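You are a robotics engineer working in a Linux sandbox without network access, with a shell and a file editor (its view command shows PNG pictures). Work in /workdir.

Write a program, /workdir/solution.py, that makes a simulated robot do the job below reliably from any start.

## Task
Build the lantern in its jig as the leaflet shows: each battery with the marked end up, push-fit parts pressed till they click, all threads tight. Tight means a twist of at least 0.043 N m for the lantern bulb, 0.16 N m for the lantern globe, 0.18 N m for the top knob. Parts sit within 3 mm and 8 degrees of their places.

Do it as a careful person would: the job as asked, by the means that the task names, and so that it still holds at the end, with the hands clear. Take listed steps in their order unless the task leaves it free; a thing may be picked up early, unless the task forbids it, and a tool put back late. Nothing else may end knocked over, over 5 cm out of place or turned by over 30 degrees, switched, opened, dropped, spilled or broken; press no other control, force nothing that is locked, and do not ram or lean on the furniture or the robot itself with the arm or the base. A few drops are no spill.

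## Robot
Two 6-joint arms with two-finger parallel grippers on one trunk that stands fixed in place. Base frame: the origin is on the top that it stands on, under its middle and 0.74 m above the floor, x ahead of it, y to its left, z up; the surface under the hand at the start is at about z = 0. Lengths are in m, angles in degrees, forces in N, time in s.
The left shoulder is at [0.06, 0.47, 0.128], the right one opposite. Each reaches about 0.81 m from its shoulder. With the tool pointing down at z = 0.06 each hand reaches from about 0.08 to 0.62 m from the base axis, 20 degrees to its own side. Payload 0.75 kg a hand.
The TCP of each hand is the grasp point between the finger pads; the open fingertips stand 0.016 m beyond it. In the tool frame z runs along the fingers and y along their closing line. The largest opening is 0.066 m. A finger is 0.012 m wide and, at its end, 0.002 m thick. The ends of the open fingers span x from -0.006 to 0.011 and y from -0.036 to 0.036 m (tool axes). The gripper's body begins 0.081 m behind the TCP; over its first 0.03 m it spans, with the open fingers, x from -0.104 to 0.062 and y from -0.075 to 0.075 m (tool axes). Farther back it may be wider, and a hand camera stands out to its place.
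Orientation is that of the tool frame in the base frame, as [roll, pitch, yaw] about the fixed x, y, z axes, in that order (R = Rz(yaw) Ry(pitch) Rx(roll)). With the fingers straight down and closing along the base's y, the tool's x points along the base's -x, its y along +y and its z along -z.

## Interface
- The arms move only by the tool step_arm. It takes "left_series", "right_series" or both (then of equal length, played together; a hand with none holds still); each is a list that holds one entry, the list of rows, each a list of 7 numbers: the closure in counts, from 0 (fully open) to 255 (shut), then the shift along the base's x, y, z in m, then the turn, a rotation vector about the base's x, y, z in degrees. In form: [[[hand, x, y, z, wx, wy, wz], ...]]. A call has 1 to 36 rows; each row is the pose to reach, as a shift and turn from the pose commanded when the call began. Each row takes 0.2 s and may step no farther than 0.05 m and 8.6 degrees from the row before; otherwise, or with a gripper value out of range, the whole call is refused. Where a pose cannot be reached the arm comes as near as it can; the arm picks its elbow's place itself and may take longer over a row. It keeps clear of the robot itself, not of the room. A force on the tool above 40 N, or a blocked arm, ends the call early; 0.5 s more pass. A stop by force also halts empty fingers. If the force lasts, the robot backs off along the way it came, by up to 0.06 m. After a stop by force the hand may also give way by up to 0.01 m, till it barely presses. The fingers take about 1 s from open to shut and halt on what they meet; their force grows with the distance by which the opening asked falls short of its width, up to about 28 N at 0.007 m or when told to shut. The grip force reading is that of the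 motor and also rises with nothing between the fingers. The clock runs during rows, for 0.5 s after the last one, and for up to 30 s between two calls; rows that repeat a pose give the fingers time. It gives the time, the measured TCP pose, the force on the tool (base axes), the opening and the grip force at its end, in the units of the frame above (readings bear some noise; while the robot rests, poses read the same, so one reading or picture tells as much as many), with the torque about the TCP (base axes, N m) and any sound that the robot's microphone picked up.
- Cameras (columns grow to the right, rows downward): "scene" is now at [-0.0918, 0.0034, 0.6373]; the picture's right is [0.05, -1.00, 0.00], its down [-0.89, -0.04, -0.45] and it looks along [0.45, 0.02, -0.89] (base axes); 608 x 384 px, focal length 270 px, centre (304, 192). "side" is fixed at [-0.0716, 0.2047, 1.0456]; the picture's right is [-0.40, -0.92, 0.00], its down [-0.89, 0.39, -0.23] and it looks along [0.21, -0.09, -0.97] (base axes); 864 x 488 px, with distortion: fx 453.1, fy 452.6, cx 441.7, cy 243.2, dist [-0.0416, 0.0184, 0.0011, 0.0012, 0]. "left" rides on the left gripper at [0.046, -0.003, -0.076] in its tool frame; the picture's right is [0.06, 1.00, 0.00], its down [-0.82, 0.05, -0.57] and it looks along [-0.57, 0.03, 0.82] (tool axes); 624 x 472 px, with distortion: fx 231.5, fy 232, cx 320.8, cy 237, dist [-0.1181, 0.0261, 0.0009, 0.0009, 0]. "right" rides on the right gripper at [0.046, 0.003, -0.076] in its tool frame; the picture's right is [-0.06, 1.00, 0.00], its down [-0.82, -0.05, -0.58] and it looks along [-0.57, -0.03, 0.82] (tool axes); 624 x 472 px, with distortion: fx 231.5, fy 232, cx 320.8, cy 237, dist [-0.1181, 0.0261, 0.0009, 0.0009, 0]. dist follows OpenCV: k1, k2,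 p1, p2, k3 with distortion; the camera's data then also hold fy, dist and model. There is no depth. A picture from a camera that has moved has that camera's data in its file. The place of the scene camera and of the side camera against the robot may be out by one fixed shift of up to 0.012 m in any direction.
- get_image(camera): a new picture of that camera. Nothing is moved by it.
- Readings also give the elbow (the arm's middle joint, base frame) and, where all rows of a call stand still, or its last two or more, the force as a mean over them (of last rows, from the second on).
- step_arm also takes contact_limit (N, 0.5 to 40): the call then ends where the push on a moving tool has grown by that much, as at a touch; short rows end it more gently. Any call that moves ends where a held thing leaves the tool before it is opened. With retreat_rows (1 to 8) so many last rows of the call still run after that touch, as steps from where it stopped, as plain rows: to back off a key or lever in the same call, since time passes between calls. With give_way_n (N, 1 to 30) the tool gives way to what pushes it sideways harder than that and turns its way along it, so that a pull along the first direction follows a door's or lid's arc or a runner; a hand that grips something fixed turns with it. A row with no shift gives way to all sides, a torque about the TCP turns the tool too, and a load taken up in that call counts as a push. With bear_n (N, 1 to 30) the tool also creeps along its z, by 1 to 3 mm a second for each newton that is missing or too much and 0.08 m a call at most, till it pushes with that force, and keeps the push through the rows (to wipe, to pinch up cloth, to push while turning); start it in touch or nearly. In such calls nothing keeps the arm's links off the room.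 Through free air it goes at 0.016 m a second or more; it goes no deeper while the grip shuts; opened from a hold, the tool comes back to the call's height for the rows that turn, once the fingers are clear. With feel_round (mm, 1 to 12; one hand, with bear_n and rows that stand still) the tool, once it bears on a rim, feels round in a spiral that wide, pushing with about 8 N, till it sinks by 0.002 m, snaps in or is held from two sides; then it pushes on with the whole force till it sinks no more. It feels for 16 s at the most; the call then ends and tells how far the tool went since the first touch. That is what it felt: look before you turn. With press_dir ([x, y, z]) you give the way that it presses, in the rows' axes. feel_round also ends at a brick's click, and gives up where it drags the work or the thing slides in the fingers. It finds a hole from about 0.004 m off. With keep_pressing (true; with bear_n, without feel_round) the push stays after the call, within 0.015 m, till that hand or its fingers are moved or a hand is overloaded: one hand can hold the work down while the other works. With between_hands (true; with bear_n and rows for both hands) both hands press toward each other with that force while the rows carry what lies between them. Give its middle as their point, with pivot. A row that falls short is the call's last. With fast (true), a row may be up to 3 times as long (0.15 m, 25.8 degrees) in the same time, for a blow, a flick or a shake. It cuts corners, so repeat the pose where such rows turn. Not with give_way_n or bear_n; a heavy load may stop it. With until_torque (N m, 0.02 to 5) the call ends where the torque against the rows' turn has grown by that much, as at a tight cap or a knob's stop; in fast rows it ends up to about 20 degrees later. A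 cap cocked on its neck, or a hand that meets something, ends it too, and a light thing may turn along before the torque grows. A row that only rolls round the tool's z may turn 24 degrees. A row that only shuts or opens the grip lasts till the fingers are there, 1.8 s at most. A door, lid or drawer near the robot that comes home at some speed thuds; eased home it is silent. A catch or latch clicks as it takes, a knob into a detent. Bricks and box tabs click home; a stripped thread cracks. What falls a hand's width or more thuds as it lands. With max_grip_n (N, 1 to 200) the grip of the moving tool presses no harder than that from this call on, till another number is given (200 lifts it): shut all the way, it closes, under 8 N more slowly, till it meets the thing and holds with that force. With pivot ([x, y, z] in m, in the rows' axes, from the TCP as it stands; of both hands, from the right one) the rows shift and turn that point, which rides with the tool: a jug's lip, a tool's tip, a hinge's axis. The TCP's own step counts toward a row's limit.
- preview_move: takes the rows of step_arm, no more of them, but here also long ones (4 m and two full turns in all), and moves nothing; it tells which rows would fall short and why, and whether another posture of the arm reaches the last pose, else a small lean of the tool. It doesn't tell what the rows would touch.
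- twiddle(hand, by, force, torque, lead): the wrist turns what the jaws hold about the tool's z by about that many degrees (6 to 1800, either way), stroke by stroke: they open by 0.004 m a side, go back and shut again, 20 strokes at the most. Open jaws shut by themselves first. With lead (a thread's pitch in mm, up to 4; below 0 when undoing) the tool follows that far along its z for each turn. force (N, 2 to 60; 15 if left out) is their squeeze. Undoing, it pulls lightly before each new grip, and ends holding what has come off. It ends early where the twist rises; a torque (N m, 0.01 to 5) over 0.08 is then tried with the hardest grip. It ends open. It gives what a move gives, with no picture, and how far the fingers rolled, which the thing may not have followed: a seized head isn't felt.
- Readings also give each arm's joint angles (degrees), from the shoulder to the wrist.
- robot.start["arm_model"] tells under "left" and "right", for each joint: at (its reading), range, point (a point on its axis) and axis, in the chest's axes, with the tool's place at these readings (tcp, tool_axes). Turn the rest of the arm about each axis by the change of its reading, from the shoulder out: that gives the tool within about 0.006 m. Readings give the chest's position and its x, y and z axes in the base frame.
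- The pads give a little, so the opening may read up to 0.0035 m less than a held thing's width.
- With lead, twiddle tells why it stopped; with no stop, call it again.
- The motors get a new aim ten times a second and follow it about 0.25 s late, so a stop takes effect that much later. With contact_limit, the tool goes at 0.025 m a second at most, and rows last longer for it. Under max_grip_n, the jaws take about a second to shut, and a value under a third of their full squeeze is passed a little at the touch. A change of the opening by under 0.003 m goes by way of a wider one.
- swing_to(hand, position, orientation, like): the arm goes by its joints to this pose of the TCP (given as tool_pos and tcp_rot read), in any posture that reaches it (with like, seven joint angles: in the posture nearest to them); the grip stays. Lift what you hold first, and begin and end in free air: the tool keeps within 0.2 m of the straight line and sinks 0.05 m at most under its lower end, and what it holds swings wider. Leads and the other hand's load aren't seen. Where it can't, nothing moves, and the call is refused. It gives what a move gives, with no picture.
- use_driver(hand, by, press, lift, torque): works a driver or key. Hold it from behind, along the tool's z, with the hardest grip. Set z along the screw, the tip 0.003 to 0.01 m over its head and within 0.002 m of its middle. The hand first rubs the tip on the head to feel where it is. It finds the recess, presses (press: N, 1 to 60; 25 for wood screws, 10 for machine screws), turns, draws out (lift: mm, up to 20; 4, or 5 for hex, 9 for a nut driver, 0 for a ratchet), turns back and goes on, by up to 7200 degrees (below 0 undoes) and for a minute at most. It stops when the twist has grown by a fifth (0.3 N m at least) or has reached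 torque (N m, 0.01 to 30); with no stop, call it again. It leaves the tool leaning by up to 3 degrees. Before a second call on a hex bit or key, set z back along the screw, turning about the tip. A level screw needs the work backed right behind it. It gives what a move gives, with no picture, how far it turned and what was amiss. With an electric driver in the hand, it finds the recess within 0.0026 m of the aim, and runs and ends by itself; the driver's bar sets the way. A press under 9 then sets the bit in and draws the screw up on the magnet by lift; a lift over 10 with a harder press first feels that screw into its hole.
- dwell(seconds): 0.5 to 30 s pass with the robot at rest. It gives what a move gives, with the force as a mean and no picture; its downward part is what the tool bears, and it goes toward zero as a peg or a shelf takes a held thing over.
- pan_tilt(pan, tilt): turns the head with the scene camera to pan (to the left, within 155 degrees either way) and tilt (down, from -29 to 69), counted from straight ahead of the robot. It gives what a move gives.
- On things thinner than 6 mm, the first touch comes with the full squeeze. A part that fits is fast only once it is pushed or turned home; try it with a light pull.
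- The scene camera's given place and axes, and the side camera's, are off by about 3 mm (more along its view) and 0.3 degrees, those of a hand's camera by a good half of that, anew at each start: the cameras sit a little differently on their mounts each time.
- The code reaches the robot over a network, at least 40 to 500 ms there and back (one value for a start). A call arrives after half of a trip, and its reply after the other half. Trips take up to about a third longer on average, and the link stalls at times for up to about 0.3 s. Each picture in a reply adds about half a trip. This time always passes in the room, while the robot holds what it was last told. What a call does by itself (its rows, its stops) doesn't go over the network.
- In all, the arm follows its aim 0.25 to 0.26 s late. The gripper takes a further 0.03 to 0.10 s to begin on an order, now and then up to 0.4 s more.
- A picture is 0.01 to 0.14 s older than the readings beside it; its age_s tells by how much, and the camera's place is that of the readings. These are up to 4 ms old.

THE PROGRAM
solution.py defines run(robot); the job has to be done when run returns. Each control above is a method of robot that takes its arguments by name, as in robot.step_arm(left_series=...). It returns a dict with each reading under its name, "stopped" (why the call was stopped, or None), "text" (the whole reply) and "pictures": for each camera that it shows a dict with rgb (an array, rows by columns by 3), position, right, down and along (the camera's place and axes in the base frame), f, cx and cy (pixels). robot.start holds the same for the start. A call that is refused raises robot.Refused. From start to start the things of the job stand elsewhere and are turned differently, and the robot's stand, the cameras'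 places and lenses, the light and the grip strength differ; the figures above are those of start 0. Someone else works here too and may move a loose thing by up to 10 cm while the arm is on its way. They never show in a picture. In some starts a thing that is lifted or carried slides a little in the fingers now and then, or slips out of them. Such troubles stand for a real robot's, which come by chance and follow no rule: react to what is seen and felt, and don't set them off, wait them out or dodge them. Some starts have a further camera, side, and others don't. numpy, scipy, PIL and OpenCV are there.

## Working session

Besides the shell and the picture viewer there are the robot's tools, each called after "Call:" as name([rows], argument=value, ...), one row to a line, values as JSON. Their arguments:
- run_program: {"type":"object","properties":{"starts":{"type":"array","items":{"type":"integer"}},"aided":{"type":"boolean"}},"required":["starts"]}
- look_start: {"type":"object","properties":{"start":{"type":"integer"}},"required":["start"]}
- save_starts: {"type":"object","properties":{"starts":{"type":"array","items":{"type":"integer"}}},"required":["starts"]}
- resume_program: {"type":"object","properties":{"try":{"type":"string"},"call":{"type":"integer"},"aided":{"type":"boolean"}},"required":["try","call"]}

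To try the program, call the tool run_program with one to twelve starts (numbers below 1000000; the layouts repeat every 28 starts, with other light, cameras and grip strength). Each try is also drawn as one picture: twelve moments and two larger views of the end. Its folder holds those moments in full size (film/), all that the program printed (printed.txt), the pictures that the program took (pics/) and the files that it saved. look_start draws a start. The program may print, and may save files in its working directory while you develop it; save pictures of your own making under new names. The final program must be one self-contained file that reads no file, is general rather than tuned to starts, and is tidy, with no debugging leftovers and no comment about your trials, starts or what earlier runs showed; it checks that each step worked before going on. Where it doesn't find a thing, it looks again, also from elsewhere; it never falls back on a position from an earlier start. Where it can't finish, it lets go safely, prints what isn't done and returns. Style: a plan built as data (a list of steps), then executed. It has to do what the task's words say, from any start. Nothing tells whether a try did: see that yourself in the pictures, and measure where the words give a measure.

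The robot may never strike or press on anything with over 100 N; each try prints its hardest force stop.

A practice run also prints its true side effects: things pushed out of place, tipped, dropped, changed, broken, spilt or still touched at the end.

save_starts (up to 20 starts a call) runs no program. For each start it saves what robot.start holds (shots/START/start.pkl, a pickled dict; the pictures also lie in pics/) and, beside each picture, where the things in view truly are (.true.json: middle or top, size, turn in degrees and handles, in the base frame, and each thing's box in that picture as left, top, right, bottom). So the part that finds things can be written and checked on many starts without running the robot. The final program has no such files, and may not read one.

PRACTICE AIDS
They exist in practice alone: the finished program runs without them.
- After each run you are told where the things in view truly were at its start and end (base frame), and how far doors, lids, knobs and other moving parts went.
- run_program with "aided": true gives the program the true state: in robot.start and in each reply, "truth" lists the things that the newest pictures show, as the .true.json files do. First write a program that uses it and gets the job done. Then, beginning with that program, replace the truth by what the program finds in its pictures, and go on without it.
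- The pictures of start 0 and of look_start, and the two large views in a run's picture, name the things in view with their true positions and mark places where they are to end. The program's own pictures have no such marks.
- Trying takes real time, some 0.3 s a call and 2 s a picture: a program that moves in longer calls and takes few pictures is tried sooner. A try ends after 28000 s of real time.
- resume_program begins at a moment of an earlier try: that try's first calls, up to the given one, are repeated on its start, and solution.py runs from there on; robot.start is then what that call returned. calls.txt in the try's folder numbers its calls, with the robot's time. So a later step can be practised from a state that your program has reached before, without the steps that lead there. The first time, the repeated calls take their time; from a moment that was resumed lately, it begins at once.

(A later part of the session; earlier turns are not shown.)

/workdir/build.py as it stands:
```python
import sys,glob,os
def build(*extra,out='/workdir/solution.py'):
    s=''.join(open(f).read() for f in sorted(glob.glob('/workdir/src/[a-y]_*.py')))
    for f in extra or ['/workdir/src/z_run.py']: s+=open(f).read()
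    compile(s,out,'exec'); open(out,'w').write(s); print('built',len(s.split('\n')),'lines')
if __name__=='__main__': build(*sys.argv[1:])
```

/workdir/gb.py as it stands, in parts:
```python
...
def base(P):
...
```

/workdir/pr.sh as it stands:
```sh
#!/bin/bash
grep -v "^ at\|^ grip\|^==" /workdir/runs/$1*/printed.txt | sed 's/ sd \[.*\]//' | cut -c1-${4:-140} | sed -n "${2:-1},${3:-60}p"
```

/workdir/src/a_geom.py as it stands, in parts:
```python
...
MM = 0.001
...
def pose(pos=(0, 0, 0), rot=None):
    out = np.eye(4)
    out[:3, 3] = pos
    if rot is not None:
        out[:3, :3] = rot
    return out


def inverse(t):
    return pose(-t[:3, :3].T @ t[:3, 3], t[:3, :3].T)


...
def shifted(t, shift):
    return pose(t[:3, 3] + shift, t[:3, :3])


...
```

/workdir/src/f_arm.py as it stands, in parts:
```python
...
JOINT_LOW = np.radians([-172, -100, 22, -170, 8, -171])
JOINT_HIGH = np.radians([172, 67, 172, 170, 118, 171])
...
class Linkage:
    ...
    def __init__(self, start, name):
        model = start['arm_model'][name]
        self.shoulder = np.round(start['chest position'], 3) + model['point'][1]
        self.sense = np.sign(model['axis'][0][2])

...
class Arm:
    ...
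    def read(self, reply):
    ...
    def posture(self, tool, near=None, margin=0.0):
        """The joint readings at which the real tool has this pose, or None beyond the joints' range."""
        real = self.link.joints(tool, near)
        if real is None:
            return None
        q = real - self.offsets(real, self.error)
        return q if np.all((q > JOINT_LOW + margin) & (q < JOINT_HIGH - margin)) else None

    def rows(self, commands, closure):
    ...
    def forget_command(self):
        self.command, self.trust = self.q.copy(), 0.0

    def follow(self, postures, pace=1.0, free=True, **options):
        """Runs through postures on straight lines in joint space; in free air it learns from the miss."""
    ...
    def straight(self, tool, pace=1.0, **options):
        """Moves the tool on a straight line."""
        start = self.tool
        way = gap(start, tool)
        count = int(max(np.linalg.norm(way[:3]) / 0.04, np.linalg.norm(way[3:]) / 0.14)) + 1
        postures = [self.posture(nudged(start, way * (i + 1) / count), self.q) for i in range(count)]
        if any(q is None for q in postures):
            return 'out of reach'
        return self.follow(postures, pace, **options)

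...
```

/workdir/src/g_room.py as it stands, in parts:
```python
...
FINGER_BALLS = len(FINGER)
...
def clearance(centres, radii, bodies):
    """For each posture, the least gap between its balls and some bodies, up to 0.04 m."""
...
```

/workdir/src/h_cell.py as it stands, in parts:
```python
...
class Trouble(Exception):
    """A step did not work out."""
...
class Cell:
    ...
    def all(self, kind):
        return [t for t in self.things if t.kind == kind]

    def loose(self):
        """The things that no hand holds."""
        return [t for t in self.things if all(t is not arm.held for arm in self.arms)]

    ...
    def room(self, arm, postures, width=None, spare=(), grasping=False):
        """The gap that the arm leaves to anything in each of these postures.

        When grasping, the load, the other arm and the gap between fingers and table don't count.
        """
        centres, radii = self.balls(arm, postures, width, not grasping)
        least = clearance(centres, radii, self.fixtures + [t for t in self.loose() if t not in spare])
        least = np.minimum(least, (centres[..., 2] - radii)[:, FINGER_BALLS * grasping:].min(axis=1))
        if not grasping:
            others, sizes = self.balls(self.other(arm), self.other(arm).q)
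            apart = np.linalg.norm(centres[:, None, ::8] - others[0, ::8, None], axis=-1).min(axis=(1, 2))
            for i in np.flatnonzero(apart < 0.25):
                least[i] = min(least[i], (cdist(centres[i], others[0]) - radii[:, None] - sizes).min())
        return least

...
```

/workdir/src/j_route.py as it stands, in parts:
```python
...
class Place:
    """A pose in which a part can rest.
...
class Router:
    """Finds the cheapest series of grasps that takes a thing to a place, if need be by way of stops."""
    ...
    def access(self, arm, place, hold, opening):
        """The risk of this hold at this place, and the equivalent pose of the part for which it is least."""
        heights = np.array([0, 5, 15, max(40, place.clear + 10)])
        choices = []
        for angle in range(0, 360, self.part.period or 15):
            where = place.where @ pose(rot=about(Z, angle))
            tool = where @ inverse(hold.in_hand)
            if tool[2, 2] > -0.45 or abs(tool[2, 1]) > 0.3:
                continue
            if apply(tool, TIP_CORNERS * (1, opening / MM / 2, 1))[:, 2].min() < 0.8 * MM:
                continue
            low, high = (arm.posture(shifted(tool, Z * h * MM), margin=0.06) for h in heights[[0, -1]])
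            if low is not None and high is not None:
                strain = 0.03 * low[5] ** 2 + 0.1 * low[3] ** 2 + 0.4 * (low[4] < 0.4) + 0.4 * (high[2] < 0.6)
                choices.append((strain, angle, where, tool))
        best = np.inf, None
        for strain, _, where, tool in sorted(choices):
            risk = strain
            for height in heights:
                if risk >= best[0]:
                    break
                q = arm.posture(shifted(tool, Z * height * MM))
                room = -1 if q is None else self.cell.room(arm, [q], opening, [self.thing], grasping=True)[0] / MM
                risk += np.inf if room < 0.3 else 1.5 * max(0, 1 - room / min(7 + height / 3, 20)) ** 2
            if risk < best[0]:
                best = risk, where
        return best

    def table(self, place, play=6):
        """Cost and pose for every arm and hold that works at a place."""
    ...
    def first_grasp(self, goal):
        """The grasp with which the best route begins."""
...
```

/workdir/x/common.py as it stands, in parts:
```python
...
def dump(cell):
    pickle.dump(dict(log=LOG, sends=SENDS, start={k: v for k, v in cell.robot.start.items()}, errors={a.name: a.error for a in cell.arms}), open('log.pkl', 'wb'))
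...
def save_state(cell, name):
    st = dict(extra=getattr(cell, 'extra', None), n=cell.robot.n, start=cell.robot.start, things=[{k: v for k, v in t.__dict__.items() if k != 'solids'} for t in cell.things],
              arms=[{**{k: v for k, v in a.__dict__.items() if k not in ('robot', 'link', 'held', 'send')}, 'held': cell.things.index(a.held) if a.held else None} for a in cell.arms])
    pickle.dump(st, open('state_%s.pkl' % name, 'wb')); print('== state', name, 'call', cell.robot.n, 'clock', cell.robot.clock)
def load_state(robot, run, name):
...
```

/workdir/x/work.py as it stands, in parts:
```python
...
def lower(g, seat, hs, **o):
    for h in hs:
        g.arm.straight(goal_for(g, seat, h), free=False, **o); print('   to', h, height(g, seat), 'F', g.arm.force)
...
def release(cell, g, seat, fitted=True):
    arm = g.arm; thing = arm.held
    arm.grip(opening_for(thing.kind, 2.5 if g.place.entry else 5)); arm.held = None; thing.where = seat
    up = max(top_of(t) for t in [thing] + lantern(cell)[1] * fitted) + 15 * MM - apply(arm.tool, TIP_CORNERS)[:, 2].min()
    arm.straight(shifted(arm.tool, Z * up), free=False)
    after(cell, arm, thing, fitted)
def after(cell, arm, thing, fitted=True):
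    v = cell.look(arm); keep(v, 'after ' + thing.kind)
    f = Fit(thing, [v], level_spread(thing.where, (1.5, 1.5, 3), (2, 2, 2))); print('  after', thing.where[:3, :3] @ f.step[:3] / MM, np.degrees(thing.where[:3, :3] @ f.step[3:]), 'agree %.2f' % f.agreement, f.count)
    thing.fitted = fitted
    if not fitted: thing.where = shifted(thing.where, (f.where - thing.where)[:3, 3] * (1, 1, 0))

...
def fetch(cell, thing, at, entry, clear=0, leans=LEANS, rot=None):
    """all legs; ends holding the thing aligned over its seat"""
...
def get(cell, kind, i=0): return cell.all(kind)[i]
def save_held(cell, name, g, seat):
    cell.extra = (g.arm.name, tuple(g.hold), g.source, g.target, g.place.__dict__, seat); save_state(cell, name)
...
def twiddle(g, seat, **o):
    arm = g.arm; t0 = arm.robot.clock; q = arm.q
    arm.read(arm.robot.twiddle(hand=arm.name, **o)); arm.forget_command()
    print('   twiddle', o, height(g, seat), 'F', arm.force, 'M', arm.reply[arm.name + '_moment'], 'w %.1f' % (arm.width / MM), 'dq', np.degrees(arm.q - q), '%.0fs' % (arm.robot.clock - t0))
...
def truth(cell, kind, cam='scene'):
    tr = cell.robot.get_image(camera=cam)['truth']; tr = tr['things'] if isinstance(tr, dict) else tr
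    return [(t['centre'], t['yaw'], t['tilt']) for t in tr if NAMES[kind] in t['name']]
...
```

View /workdir/v/a.png

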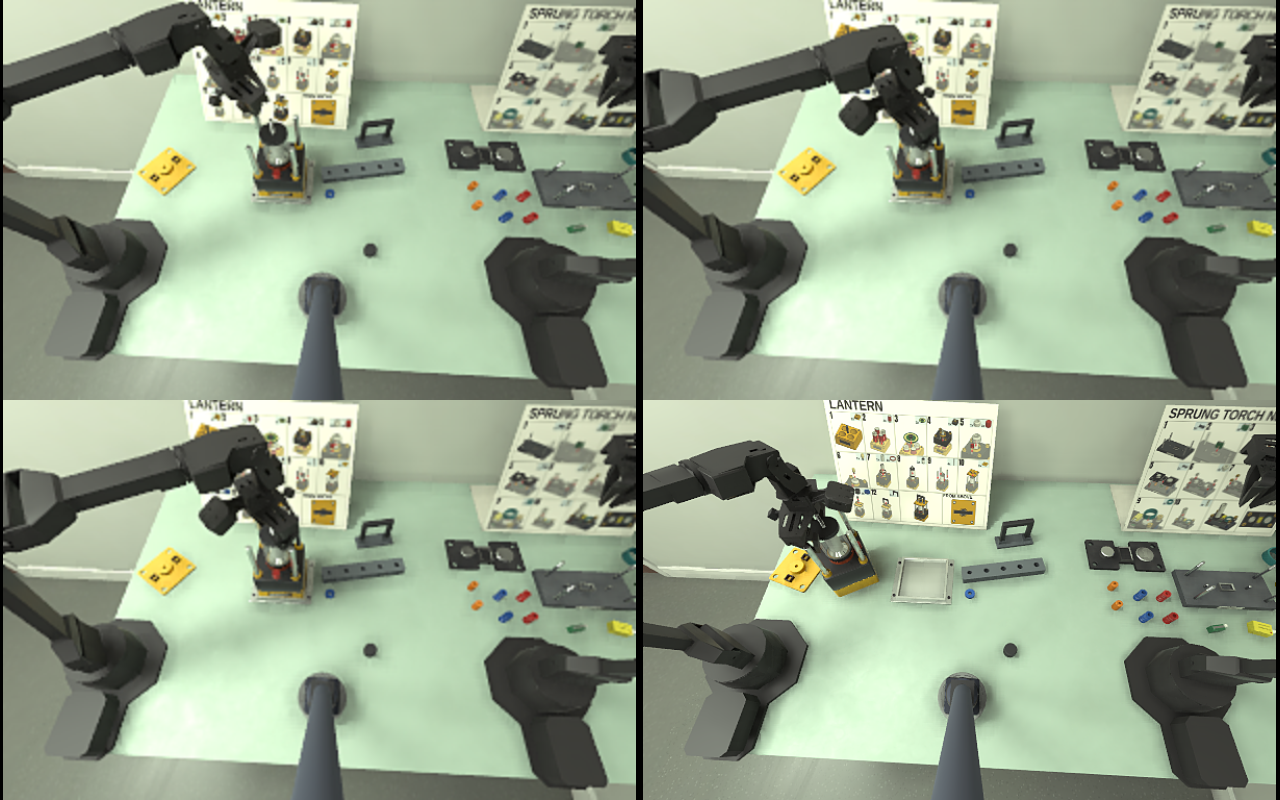

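```bash
cd /workdir
python3 - <<'EOF'
import pickle
st=pickle.load(open('/workdir/shots/0/start.pkl','rb')); print(st['arm_model']['left']['range'])
p='/workdir/src/f_arm.py'; s=open(p).read()
s=s.replace("        return q if np.all((q > JOINT_LOW + margin) & (q < JOINT_HIGH - margin)) else None\n","""        low, high = JOINT_LOW + margin, JOINT_HIGH - margin
        if near is not None:
            low, high = np.minimum(low, near - 0.02), np.maximum(high, near + 0.02)
        return q if np.all((q > low) & (q < high)) else None
""")
s=s.replace("""            return 'out of reach'
        return self.follow(postures, pace, **options)""","""            raise Trouble(f'the {self.name} arm cannot reach there')
        return self.follow(postures, pace, **options)""")
open(p,'w').write(s)
EOF
cat > x/e10.py <<'EOF'

def run(robot):
    cell = load_state(robot, '023', 'globe3'); base = get(cell, 'base'); L = cell.left
    try:
        for i in range(3):
            q = L.q.copy(); q[5] = 0.8; L.closure = 0; L.follow([q], free=False); t0 = L.robot.clock
            L.read(L.robot.twiddle(hand='left', by=360, lead=4, torque=.24, force=30)); L.forget_command(); print(truth(cell, 'globe', 'left'), L.width, np.degrees(L.q[5]), L.robot.clock - t0)
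            if 'rose' in L.reply['text']: break
        L.closure = 0; L.straight(shifted(L.tool, Z * .075), free=False); after(cell, L, get(cell, 'globe')); save_state(cell, 'globe3')
        g, seat = fetch(cell, get(cell, 'hood'), (0, 0, 190), 36); save_held(cell, 'hood_over', g, seat)
        lower(g, seat, (32, 20, 11, 8, 5, 2, -1, -4, -7)); release(cell, g, seat); save_state(cell, 'hood')
        g, seat = fetch(cell, get(cell, 'washer'), (0, 0, 208), 18, leans=[0, 15]); save_held(cell, 'washer_over', g, seat)
        lower(g, seat, (14, 6, 2, -1, -4)); release(cell, g, seat); save_state(cell, 'washer')
        g, seat = fetch(cell, get(cell, 'knob'), (0, 0, 216), 10, leans=[0]); save_held(cell, 'knob_over', g, seat)
        lower(g, seat, (9, 7, 5, 3)); save_held(cell, 'knob_low', g, seat)
    finally:
        dump(cell)
EOF
python3 build.py x/common.py x/work.py x/e10.py
```

```text
[[-175.0, 175.0], [-104.0, 70.0], [0.0, 0.0], [2.0, 178.0], [-175.0, 175.0], [-105.0, 126.0], [-175.0, 175.0]]
built 1466 lines
```

Call:
resume_program(try="023_start0", call=589, aided=true)

```text
start 0: the program crashed; ended at 1008 s after 32 calls; force stops 0; side effects: none; picture: runs/024_start0/film.png
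truly, at the start (base frame, m): large battery middle [0.203, -0.061, 0.031], turned 83.0 degrees; large battery middle [0.096, 0.149, 0.031], turned 46.0 degrees; large battery middle [0.169, 0.167, 0.031], turned 113.0 degrees; large battery middle [0.277, 0.288, 0.031], turned -63.0 degrees; contact disc middle [0.083, 0.28, 0.008], turned 47.0 degrees; reflector cone middle [0.231, -0.199, 0.014], turned 151.0 degrees; diffuser tube middle [0.41, 0.03, 0.024], turned -138.0 degrees; globe gasket middle [0.407, 0.17, 0.004], turned 115.0 degrees; lantern hood middle [0.311, 0.433, 0.009], turned 146.0 degrees; sealing washer middle [0.259, -0.009, 0.004], turned -105.0 degrees; battery cover middle [0.39, 0.28, 0.045], turned -90.0 degrees; switch button middle [0.258, -0.12, 0.008], turned 47.0 degrees; lantern bulb middle [0.299, -0.277, 0.019], turned 102.0 degrees; lantern globe middle [0.153, 0.065, 0.062], turned 131.0 degrees; guard bar middle [0.322, -0.049, 0.058], turned -79.0 degrees; guard bar middle [0.331, -0.094, 0.058], turned -79.0 degrees
truly, at the end (base frame, m): reflector cone middle [0.295, 0.114, 0.107], turned 101.0 degrees; diffuser tube middle [0.295, 0.114, 0.144], turned -138.0 degrees; globe gasket middle [0.295, 0.115, 0.097], turned -110.0 degrees; lantern hood middle [0.294, 0.115, 0.198], turned 90.0 degrees; sealing washer middle [0.259, -0.009, 0.004], turned -105.0 degrees; battery cover middle [0.295, 0.115, 0.084], turned -90.0 degrees; switch button middle [0.252, 0.115, 0.101], turned 107.0 degrees; lantern globe middle [0.295, 0.115, 0.163], turned 147.0 degrees; guard bar middle [0.252, 0.072, 0.145], turned -75.0 degrees; guard bar middle [0.252, 0.158, 0.145], turned -75.0 degrees; guard bar middle [0.338, 0.072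, 0.145], turned -45.0 degrees; guard bar middle [0.338, 0.158, 0.145], turned -15.0 degrees; top knob middle [0.113, -0.106, 0.01], turned -117.0 degrees; carrying handle middle [0.437, -0.128, 0.045], turned -78.0 degrees; lantern tub middle [0.295, 0.115, 0.045], turned -90.0 degrees; die spring middle [0.27, -0.495, 0.015], turned 50.0 degrees
-0.48 -0.19 -0.02] [-0.49  0.55  0.  ] agree 0.99 77
== state globe3 call 594 clock 979.6
plan hood left lean 0 cost 1.02 to [302.94 115.32 190.15] call 594
  over [-0.42  0.16 -0.03] [-0.05 -0.02  0.15] agree 0.87 169
 at 4      miss [ 0.27  0.47 -0.51] rot [-0.14 -0.06 -0.05] F [ 1.5 -1.2  3.1] w 49.9
 grip      miss [ 0.48  0.36 -0.22] rot [-0.09  0.02 -0.05] F [ 1.1 -0.4  0.1] w 37.2
  in hand lifted [-0.19 -0.83  0.12] [ 0.03 -0.03  0.1 ] agree 0.82 137 sd [0.06 0.06 0.09 0.11 0.12 0.07] w 37.2
  in hand above [-0.03  0.01  0.04] [ 0.03 -0.    0.  ] agree 0.81 137 sd [0.06 0.06 0.09 0.11 0.12 0.07] w 37.2
  lantern [0. 0. 0.] [0. 0. 0.] seen [ 0.  0.  0.  0.  0. -0.] agree 0.00 0
  aligned True 5 [ 0.11  0.42 37.84] F [-2.8  4.2 -5.5]
== state hood_over call 609 clock 998.2
   to 32 [-0.71 -0.18 32.19] F [ 5.9 -8.6  3.5]
   to 20 [-0.57  0.22 20.37] F [ 5.3 -8.5  3.1]
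   to 11 [-0.54  0.48 10.57] F [ 4.5 -4.8  3.1]
   to 8 [-0.96  0.36  6.47] F [ 1.1 -2.3  2.7]
   to 5 [-0.72  0.62  3.54] F [ 1.7 -2.6  1.5]
   to 2 [-0.73  0.34  1.56] F [ 3.  -6.2  3.3]
   to -1 [-0.96  0.59 -0.93] F [ 5.3 -9.   2.4]
   to -4 [-0.84  0.6  -1.19] F [ 2.8 -4.  15.9]
   to -7 [-0.76  0.41 -1.26] F [ 2.3 -2.4 18.1]
  after [-0.54  0.56 -0.73] [-0.22 -0.14 -0.  ] agree 0.94 125
== state hood call 621 clock 1008.2
plan washer left lean 0 cost 3.36 to [302.97 115.32 208.15] call 621
Traceback (most recent call last):
  File "solution.py", line 1460, in run
    g, seat = fetch(cell, get(cell, 'washer'), (0, 0, 208), 18, leans=[0, 15]); save_held(cell, 'washer_over', g, seat)
              ~~~~~^^^^^^^^^^^^^^^^^^^^^^^^^^^^^^^^^^^^^^^^^^^^^^^^^^^^^^^^^^^
  File "solution.py", line 1406, in fetch
    if not pick(cell, thing, g):
           ~~~~^^^^^^^^^^^^^^^^
  File "solution.py", line 1321, in pick
    cell.travel(arm, arm.posture(shifted(tool, Z * above)))
    ~~~~~~~~~~~^^^^^^^^^^^^^^^^^^^^^^^^^^^^^^^^^^^^^^^^^^^^
  File "solution.py", line 975, in travel
    stopped = 'out of reach' if goal is None else arm.follow(self.way(arm, goal))
                                                             ~~~~~~~~^^^^^^^^^^^
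  File "solution.py", line 960, in way
    raise Trouble(f'the {arm.name} arm finds no free way')
<run_path>.Trouble: the left arm finds no free way
```

```bash
cd /workdir; ./pr.sh 024 1 34
```

```text
   >> 591 fingers rolled: 149.0 | strokes: 3 | stopped: the twist at the wrist rose to the torque asked for
[([0.295, 0.115, 0.163], 148.0, 0)] 0.066 -92.7831272056303 15.799999999999955
  after [-0.48 -0.19 -0.02] [-0.49  0.55  0.  ] agree 0.99 77
plan hood left lean 0 cost 1.02 to [302.94 115.32 190.15] call 594
  over [-0.42  0.16 -0.03] [-0.05 -0.02  0.15] agree 0.87 169
  in hand lifted [-0.19 -0.83  0.12] [ 0.03 -0.03  0.1 ] agree 0.82 137 w 37.2
  in hand above [-0.03  0.01  0.04] [ 0.03 -0.    0.  ] agree 0.81 137 w 37.2
  lantern [0. 0. 0.] [0. 0. 0.] seen [ 0.  0.  0.  0.  0. -0.] agree 0.00 0
  aligned True 5 [ 0.11  0.42 37.84] F [-2.8  4.2 -5.5]
   to 32 [-0.71 -0.18 32.19] F [ 5.9 -8.6  3.5]
   to 20 [-0.57  0.22 20.37] F [ 5.3 -8.5  3.1]
   to 11 [-0.54  0.48 10.57] F [ 4.5 -4.8  3.1]
   to 8 [-0.96  0.36  6.47] F [ 1.1 -2.3  2.7]
   to 5 [-0.72  0.62  3.54] F [ 1.7 -2.6  1.5]
   to 2 [-0.73  0.34  1.56] F [ 3.  -6.2  3.3]
   to -1 [-0.96  0.59 -0.93] F [ 5.3 -9.   2.4]
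   to -4 [-0.84  0.6  -1.19] F [ 2.8 -4.  15.9]
   to -7 [-0.76  0.41 -1.26] F [ 2.3 -2.4 18.1]
  after [-0.54  0.56 -0.73] [-0.22 -0.14 -0.  ] agree 0.94 125
plan washer left lean 0 cost 3.36 to [302.97 115.32 208.15] call 621
Traceback (most recent call last):
  File "solution.py", line 1460, in run
    g, seat = fetch(cell, get(cell, 'washer'), (0, 0, 208), 18, leans=[0, 15]); save_held(cell, 'washer_over', g, seat)
              ~~~~~^^^^^^^^^^^^^^^^^^^^^^^^^^^^^^^^^^^^^^^^^^^^^^^^^^^^^^^^^^^
  File "solution.py", line 1406, in fetch
    if not pick(cell, thing, g):
           ~~~~^^^^^^^^^^^^^^^^
  File "solution.py", line 1321, in pick
    cell.travel(arm, arm.posture(shifted(tool, Z * above)))
    ~~~~~~~~~~~^^^^^^^^^^^^^^^^^^^^^^^^^^^^^^^^^^^^^^^^^^^^
```

```bash
cd /workdir; cat > off.py <<'EOF'
from geo0 import *
exec(open('x/common.py').read()); exec(open('x/work.py').read())
def offline(run,name):
    st=pickle.load(open(glob.glob('runs/%s*/state_%s.pkl'%(run,name))[0],'rb'))
    class R: start={**st['start'],'clock':max(a['reply']['clock'] for a in st['arms'])}; Refused=Exception
    return load_state(R,run,name)
EOF
python3 - <<'EOF'
from off import *
cell=offline('024','hood'); L=cell.left
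t=get(cell,'washer'); base=get(cell,'base'); r=Router(cell,t); g=r.first_grasp(Place(base.where@pose((0,0,.208)),18,leans=[0,15])); t.where=g.source
tool=t.where@inverse(g.hold.in_hand)
for h in (0,15,30,40,60,100,150,200):
    q=L.posture(shifted(tool,Z*h*MM)); print(h, None if q is None else (np.degrees(q),cell.room(L,[q],.038,[t],True)/MM,cell.room(L,[q])/MM))
print(cell.room(L,[L.q]))
print({(k[0].name,r.holds[k[1]].lean):round(v[0],1) for k,v in r.table(Place(t.where)).items()})
EOF
```

```text
0 (array([ 66.39,  40.47,  69.11,   1.01,  72.75, -25.97]), array([2.93]), array([1.04]))
15 (array([ 66.39,  39.41,  68.03,   1.01,  74.88, -25.97]), array([8.98]), array([6.59]))
30 (array([ 66.39,  38.47,  66.77,   1.01,  77.09, -25.97]), array([9.17]), array([9.17]))
40 (array([ 66.39,  37.9 ,  65.82,   1.01,  78.61, -25.97]), array([8.52]), array([8.52]))
60 (array([ 66.39,  36.93,  63.64,   1.01,  81.75, -25.97]), array([11.44]), array([11.44]))
100 (array([ 66.39,  35.72,  58.07,   1.01,  88.54, -25.97]), array([7.63]), array([7.63]))
150 (array([ 66.39,  36.03,  47.96,   1.01,  98.33, -25.97]), array([13.46]), array([13.46]))
200 (array([ 66.39,  40.55,  30.01,   1.01, 111.76, -25.97]), array([8.74]), array([8.74]))
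[0.02]
{('left', 0): np.float64(1.8), ('left', 52): np.float64(3.5), ('left', 60): np.float64(2.6), ('left', -15): np.float64(2.5), ('left', -38): np.float64(1.6), ('left', -45): np.float64(1.4), ('right', 0): np.float64(2.1), ('right', 30): np.float64(0.9), ('right', 45): np.float64(1.5), ('right', 52): np.float64(1.3), ('right', 60): np.float64(2.2), ('right', -15): np.float64(1.0), ('right', -38): np.float64(1.0), ('right', -45): np.float64(1.3)}
```

```bash
cd /workdir; python3 - <<'EOF'
p='/workdir/src/h_cell.py'; s=open(p).read()
s=s.replace("""        least = clearance(centres, radii, self.fixtures + [t for t in self.loose() if t not in spare])
""","""        wary = radii + 8 * MM * grasping * (np.arange(len(radii)) >= FINGER_BALLS)
        least = clearance(centres, wary, self.fixtures + [t for t in self.loose() if t not in spare])
""").replace("""When grasping, the load, the other arm and the gap between fingers and table don't count.""","""When grasping, the load, the other arm and the gap between fingers and table don't count,
        and all but the fingers have to keep farther off.""")
open(p,'w').write(s)
p='/workdir/src/j_route.py'; s=open(p).read()
s=s.replace("heights = np.array([0, 5, 15, max(40, place.clear + 10)])","heights = np.array([0, 5, 15, 35, max(60, place.clear + 25)])")
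s=s.replace("min(7 + height / 3, 20)","min(7 + height / 4, 17)")
open(p,'w').write(s)
EOF
cat > x/e10.py <<'EOF'

def run(robot):
    cell = load_state(robot, '024', 'hood'); base = get(cell, 'base'); L = cell.left
    try:
        g, seat = fetch(cell, get(cell, 'washer'), (0, 0, 207), 18); save_held(cell, 'washer_over', g, seat)
        lower(g, seat, (14, 6, 2, -1, -4)); release(cell, g, seat); save_state(cell, 'washer')
        g, seat = fetch(cell, get(cell, 'knob'), (0, 0, 215), 10, leans=[0]); save_held(cell, 'knob_over', g, seat)
        lower(g, seat, (9, 7, 5, 3)); save_held(cell, 'knob_low', g, seat)
    finally:
        dump(cell)
EOF
python3 build.py x/common.py x/work.py x/e10.py
```

```text
built 1461 lines
```

Call:
resume_program(try="024_start0", call=621, aided=true)

```text
start 0: the program ran to its end; ended at 1099 s after 68 calls; force stops 0; side effects: lt knob is still touched; picture: runs/025_start0/film.png
truly, at the start (base frame, m): large battery middle [0.203, -0.061, 0.031], turned 83.0 degrees; large battery middle [0.096, 0.149, 0.031], turned 46.0 degrees; large battery middle [0.169, 0.167, 0.031], turned 113.0 degrees; large battery middle [0.277, 0.288, 0.031], turned -63.0 degrees; contact disc middle [0.083, 0.28, 0.008], turned 47.0 degrees; reflector cone middle [0.231, -0.199, 0.014], turned 151.0 degrees; diffuser tube middle [0.41, 0.03, 0.024], turned -138.0 degrees; globe gasket middle [0.407, 0.17, 0.004], turned 115.0 degrees; lantern hood middle [0.311, 0.433, 0.009], turned 146.0 degrees; sealing washer middle [0.259, -0.009, 0.004], turned -105.0 degrees; battery cover middle [0.39, 0.28, 0.045], turned -90.0 degrees; switch button middle [0.258, -0.12, 0.008], turned 47.0 degrees; lantern bulb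 middle [0.299, -0.277, 0.019], turned 102.0 degrees; lantern globe middle [0.153, 0.065, 0.062], turned 131.0 degrees; guard bar middle [0.322, -0.049, 0.058], turned -79.0 degrees; guard bar middle [0.331, -0.094, 0.058], turned -79.0 degrees
truly, at the end (base frame, m): reflector cone middle [0.295, 0.115, 0.107], turned 100.0 degrees; diffuser tube middle [0.295, 0.115, 0.144], turned -138.0 degrees; globe gasket middle [0.295, 0.115, 0.097], turned -110.0 degrees; lantern hood middle [0.295, 0.115, 0.198], turned 90.0 degrees; sealing washer middle [0.295, 0.115, 0.211], turned -67.0 degrees; battery cover middle [0.295, 0.115, 0.084], turned -90.0 degrees; switch button middle [0.252, 0.115, 0.101], turned 107.0 degrees; lantern globe middle [0.295, 0.115, 0.163], turned 147.0 degrees; guard bar middle [0.252, 0.072, 0.145], turned -75.0 degrees; guard bar middle [0.252, 0.158, 0.145], turned -75.0 degrees; guard bar middle [0.338, 0.072, 0.145], turned -45.0 degrees; guard bar middle [0.338, 0.158, 0.145], turned -15.0 degrees; top knob middle [0.295, 0.115, 0.233], turned -75.0 degrees; carrying handle middle [0.437, -0.128, 0.045], turned -78.0 degrees; lantern tub middle [0.295, 0.115, 0.044], turned -90.0 degrees; die spring middle [0.27, -0.495, 0.015], turned 50.0 degrees
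 -0.19] F [-1.5 -7.   1.5] w 37.8
 grip      miss [0.62 0.52 0.22] rot [ 0.12 -0.12 -0.09] F [ 0.3  1.  -0.9] w 24.2
  in hand lifted [-1.    1.25 -0.4 ] [-0.45 -0.38  0.58] agree 0.88 50 sd [0.6  0.13 0.17 0.48 0.42 1.49] w 24.5
  in hand above [-0.03  0.06  0.22] [-0.12  0.15  0.14] agree 0.85 49 sd [0.63 0.14 0.18 0.47 0.42 1.49] w 24.2
  lantern [-0.2  -0.28 -0.  ] [0.01 0.   0.03] seen [-1.46 -0.59 -0.32  0.02  0.23  0.05] agree 0.76 198
  aligned True 4 [ 0.66 -0.01 19.81] F [ 5.5 11.3  2.5]
== state washer_over call 639 clock 1034.5
   to 14 [ 0.27  0.37 18.61] F [ 4.5 10.6  4.7]
   to 6 [-0.38  1.52 11.3 ] F [1.3 5.3 4.7]
   to 2 [-0.36  0.73  8.39] F [2.3 6.1 6.6]
   to -1 [-0.69  0.43  4.97] F [2.6 7.  6.6]
   to -4 [-0.45  0.37  2.08] F [2.6 8.3 6.8]
  after [ 0.42 -0.14  0.57] [ 1.22  0.26 -0.01] agree 0.94 34
== state washer call 647 clock 1041.2
plan knob right lean 0 cost 2.03 to [130.   0.   0.] call 647
  over [0.33 0.03 0.07] [0.07 0.03 0.  ] agree 0.83 50
 at 5      miss [ 0.22  0.85 -0.15] rot [-0.28 -0.03 -0.17] F [-1.  -6.7 -0.2] w 42.2
 grip      miss [ 0.    0.45 -0.33] rot [-0.18 -0.05 -0.27] F [1.2 2.7 0.3] w 28.2
  in hand lifted [-0.46  1.26  0.59] [0.13 0.79 0.  ] agree 0.94 35 sd [0.17 0.16 0.32 1.03 1.35 1.49] w 28.2
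  in hand above [ 0.08 -0.02  0.09] [-0.02  0.83  0.  ] agree 0.91 35 sd [0.18 0.18 0.31 1.11 1.36 1.49] w 28.2
  aligned True 5 [0.57 0.08 1.53] F [-0.2 -1.6 -3.9]
   to -1.5 [-0.21  0.48  0.16] F [0.9 2.9 8.3]
  after [ 1.09 -0.3   0.52] [ 1.9   0.07 -0.  ] agree 0.92 48
plan knob left lean 0 cost 1.02 to [302.79 114.99 215.14] call 667
  over [1.69 0.89 0.09] [-0.07 -0.04  0.  ] agree 0.96 50
 at 6      miss [-0.45 -0.35  0.41] rot [-0.05  0.11 -0.04] F [-0.7  5.6 -2.4] w 42.2
 grip      miss [ 0.05 -0.16  0.01] rot [-0.05  0.01 -0.14] F [-1.1 -0.9 -0.1] w 28.2
  in hand lifted [-1.19 -0.73  0.49] [-0.21  0.96  0.  ] agree 0.97 34 sd [0.18 0.16 0.29 1.05 1.34 1.49] w 28.2
  in hand above [ 0.26 -0.05  0.59] [-0.01  0.97 -0.  ] agree 0.94 35 sd [0.19 0.17 0.29 1.08 1.33 1.49] w 28.2
  lantern [-0.13  0.46 -0.01] [-0.03  0.01  0.12] seen [-1.53  0.77 -0.45 -0.09  0.24  0.17] agree 0.89 192
  aligned True 5 [ 0.06 -0.36 12.43] F [ 1.4 -2.7  1.2]
== state knob_over call 685 clock 1095.6
   to 9 [-0.04 -0.13  9.31] F [ 5.9 -9.6  4.7]
   to 7 [-0.23 -0.84  8.1 ] F [  5.5 -10.    5.3]
   to 5 [-0.16 -1.    8.1 ] F [ 1.3 -3.2 11.7]
   to 3 [-0.07 -1.14  8.01] F [ 2.1 -5.3 17.6]
== state knob_low call 689 clock 1098.9
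```

```bash
cd /workdir; ./pr.sh 025 1 20
```

```text
plan washer right lean 52 cost 3.59 to [302.96 115.32 207.15] call 621
  over [ 0.39  0.76 -0.21] [0.01 0.08 0.  ] agree 0.86 59
  in hand lifted [-1.    1.25 -0.4 ] [-0.45 -0.38  0.58] agree 0.88 50 w 24.5
  in hand above [-0.03  0.06  0.22] [-0.12  0.15  0.14] agree 0.85 49 w 24.2
  lantern [-0.2  -0.28 -0.  ] [0.01 0.   0.03] seen [-1.46 -0.59 -0.32  0.02  0.23  0.05] agree 0.76 198
  aligned True 4 [ 0.66 -0.01 19.81] F [ 5.5 11.3  2.5]
   to 14 [ 0.27  0.37 18.61] F [ 4.5 10.6  4.7]
   to 6 [-0.38  1.52 11.3 ] F [1.3 5.3 4.7]
   to 2 [-0.36  0.73  8.39] F [2.3 6.1 6.6]
   to -1 [-0.69  0.43  4.97] F [2.6 7.  6.6]
   to -4 [-0.45  0.37  2.08] F [2.6 8.3 6.8]
  after [ 0.42 -0.14  0.57] [ 1.22  0.26 -0.01] agree 0.94 34
plan knob right lean 0 cost 2.03 to [130.   0.   0.] call 647
  over [0.33 0.03 0.07] [0.07 0.03 0.  ] agree 0.83 50
  in hand lifted [-0.46  1.26  0.59] [0.13 0.79 0.  ] agree 0.94 35 w 28.2
  in hand above [ 0.08 -0.02  0.09] [-0.02  0.83  0.  ] agree 0.91 35 w 28.2
  aligned True 5 [0.57 0.08 1.53] F [-0.2 -1.6 -3.9]
   to -1.5 [-0.21  0.48  0.16] F [0.9 2.9 8.3]
  after [ 1.09 -0.3   0.52] [ 1.9   0.07 -0.  ] agree 0.92 48
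plan knob left lean 0 cost 1.02 to [302.79 114.99 215.14] call 667
```

```bash
cd /workdir; ls; wc -l src/*.py x/*.py
```

```text
__pycache__
build.py
dev.py
g1.py
g2.py
g3.py
gb.py
geo0.py
id1.py
kin0.py
off.py
ortho0.py
pics
pr.sh
runs
shots
smoke.py
solution.py
src
start0
t.py
t2.py
t3.py
t_route.py
v
vw.py
x
   84 src/a_geom.py
  204 src/b_solid.py
   84 src/c_parts.py
  127 src/d_view.py
   93 src/e_fit.py
  198 src/f_arm.py
   82 src/g_room.py
  174 src/h_cell.py
  165 src/j_route.py
   32 x/cal1.py
   84 x/common.py
   53 x/e1.py
   10 x/e10.py
   27 x/e2.py
   16 x/e3.py
   13 x/e4.py
   14 x/e5.py
    4 x/e6.py
   14 x/e7.py
   16 x/e8.py
   11 x/e9.py
  155 x/work.py
 1660 total
```

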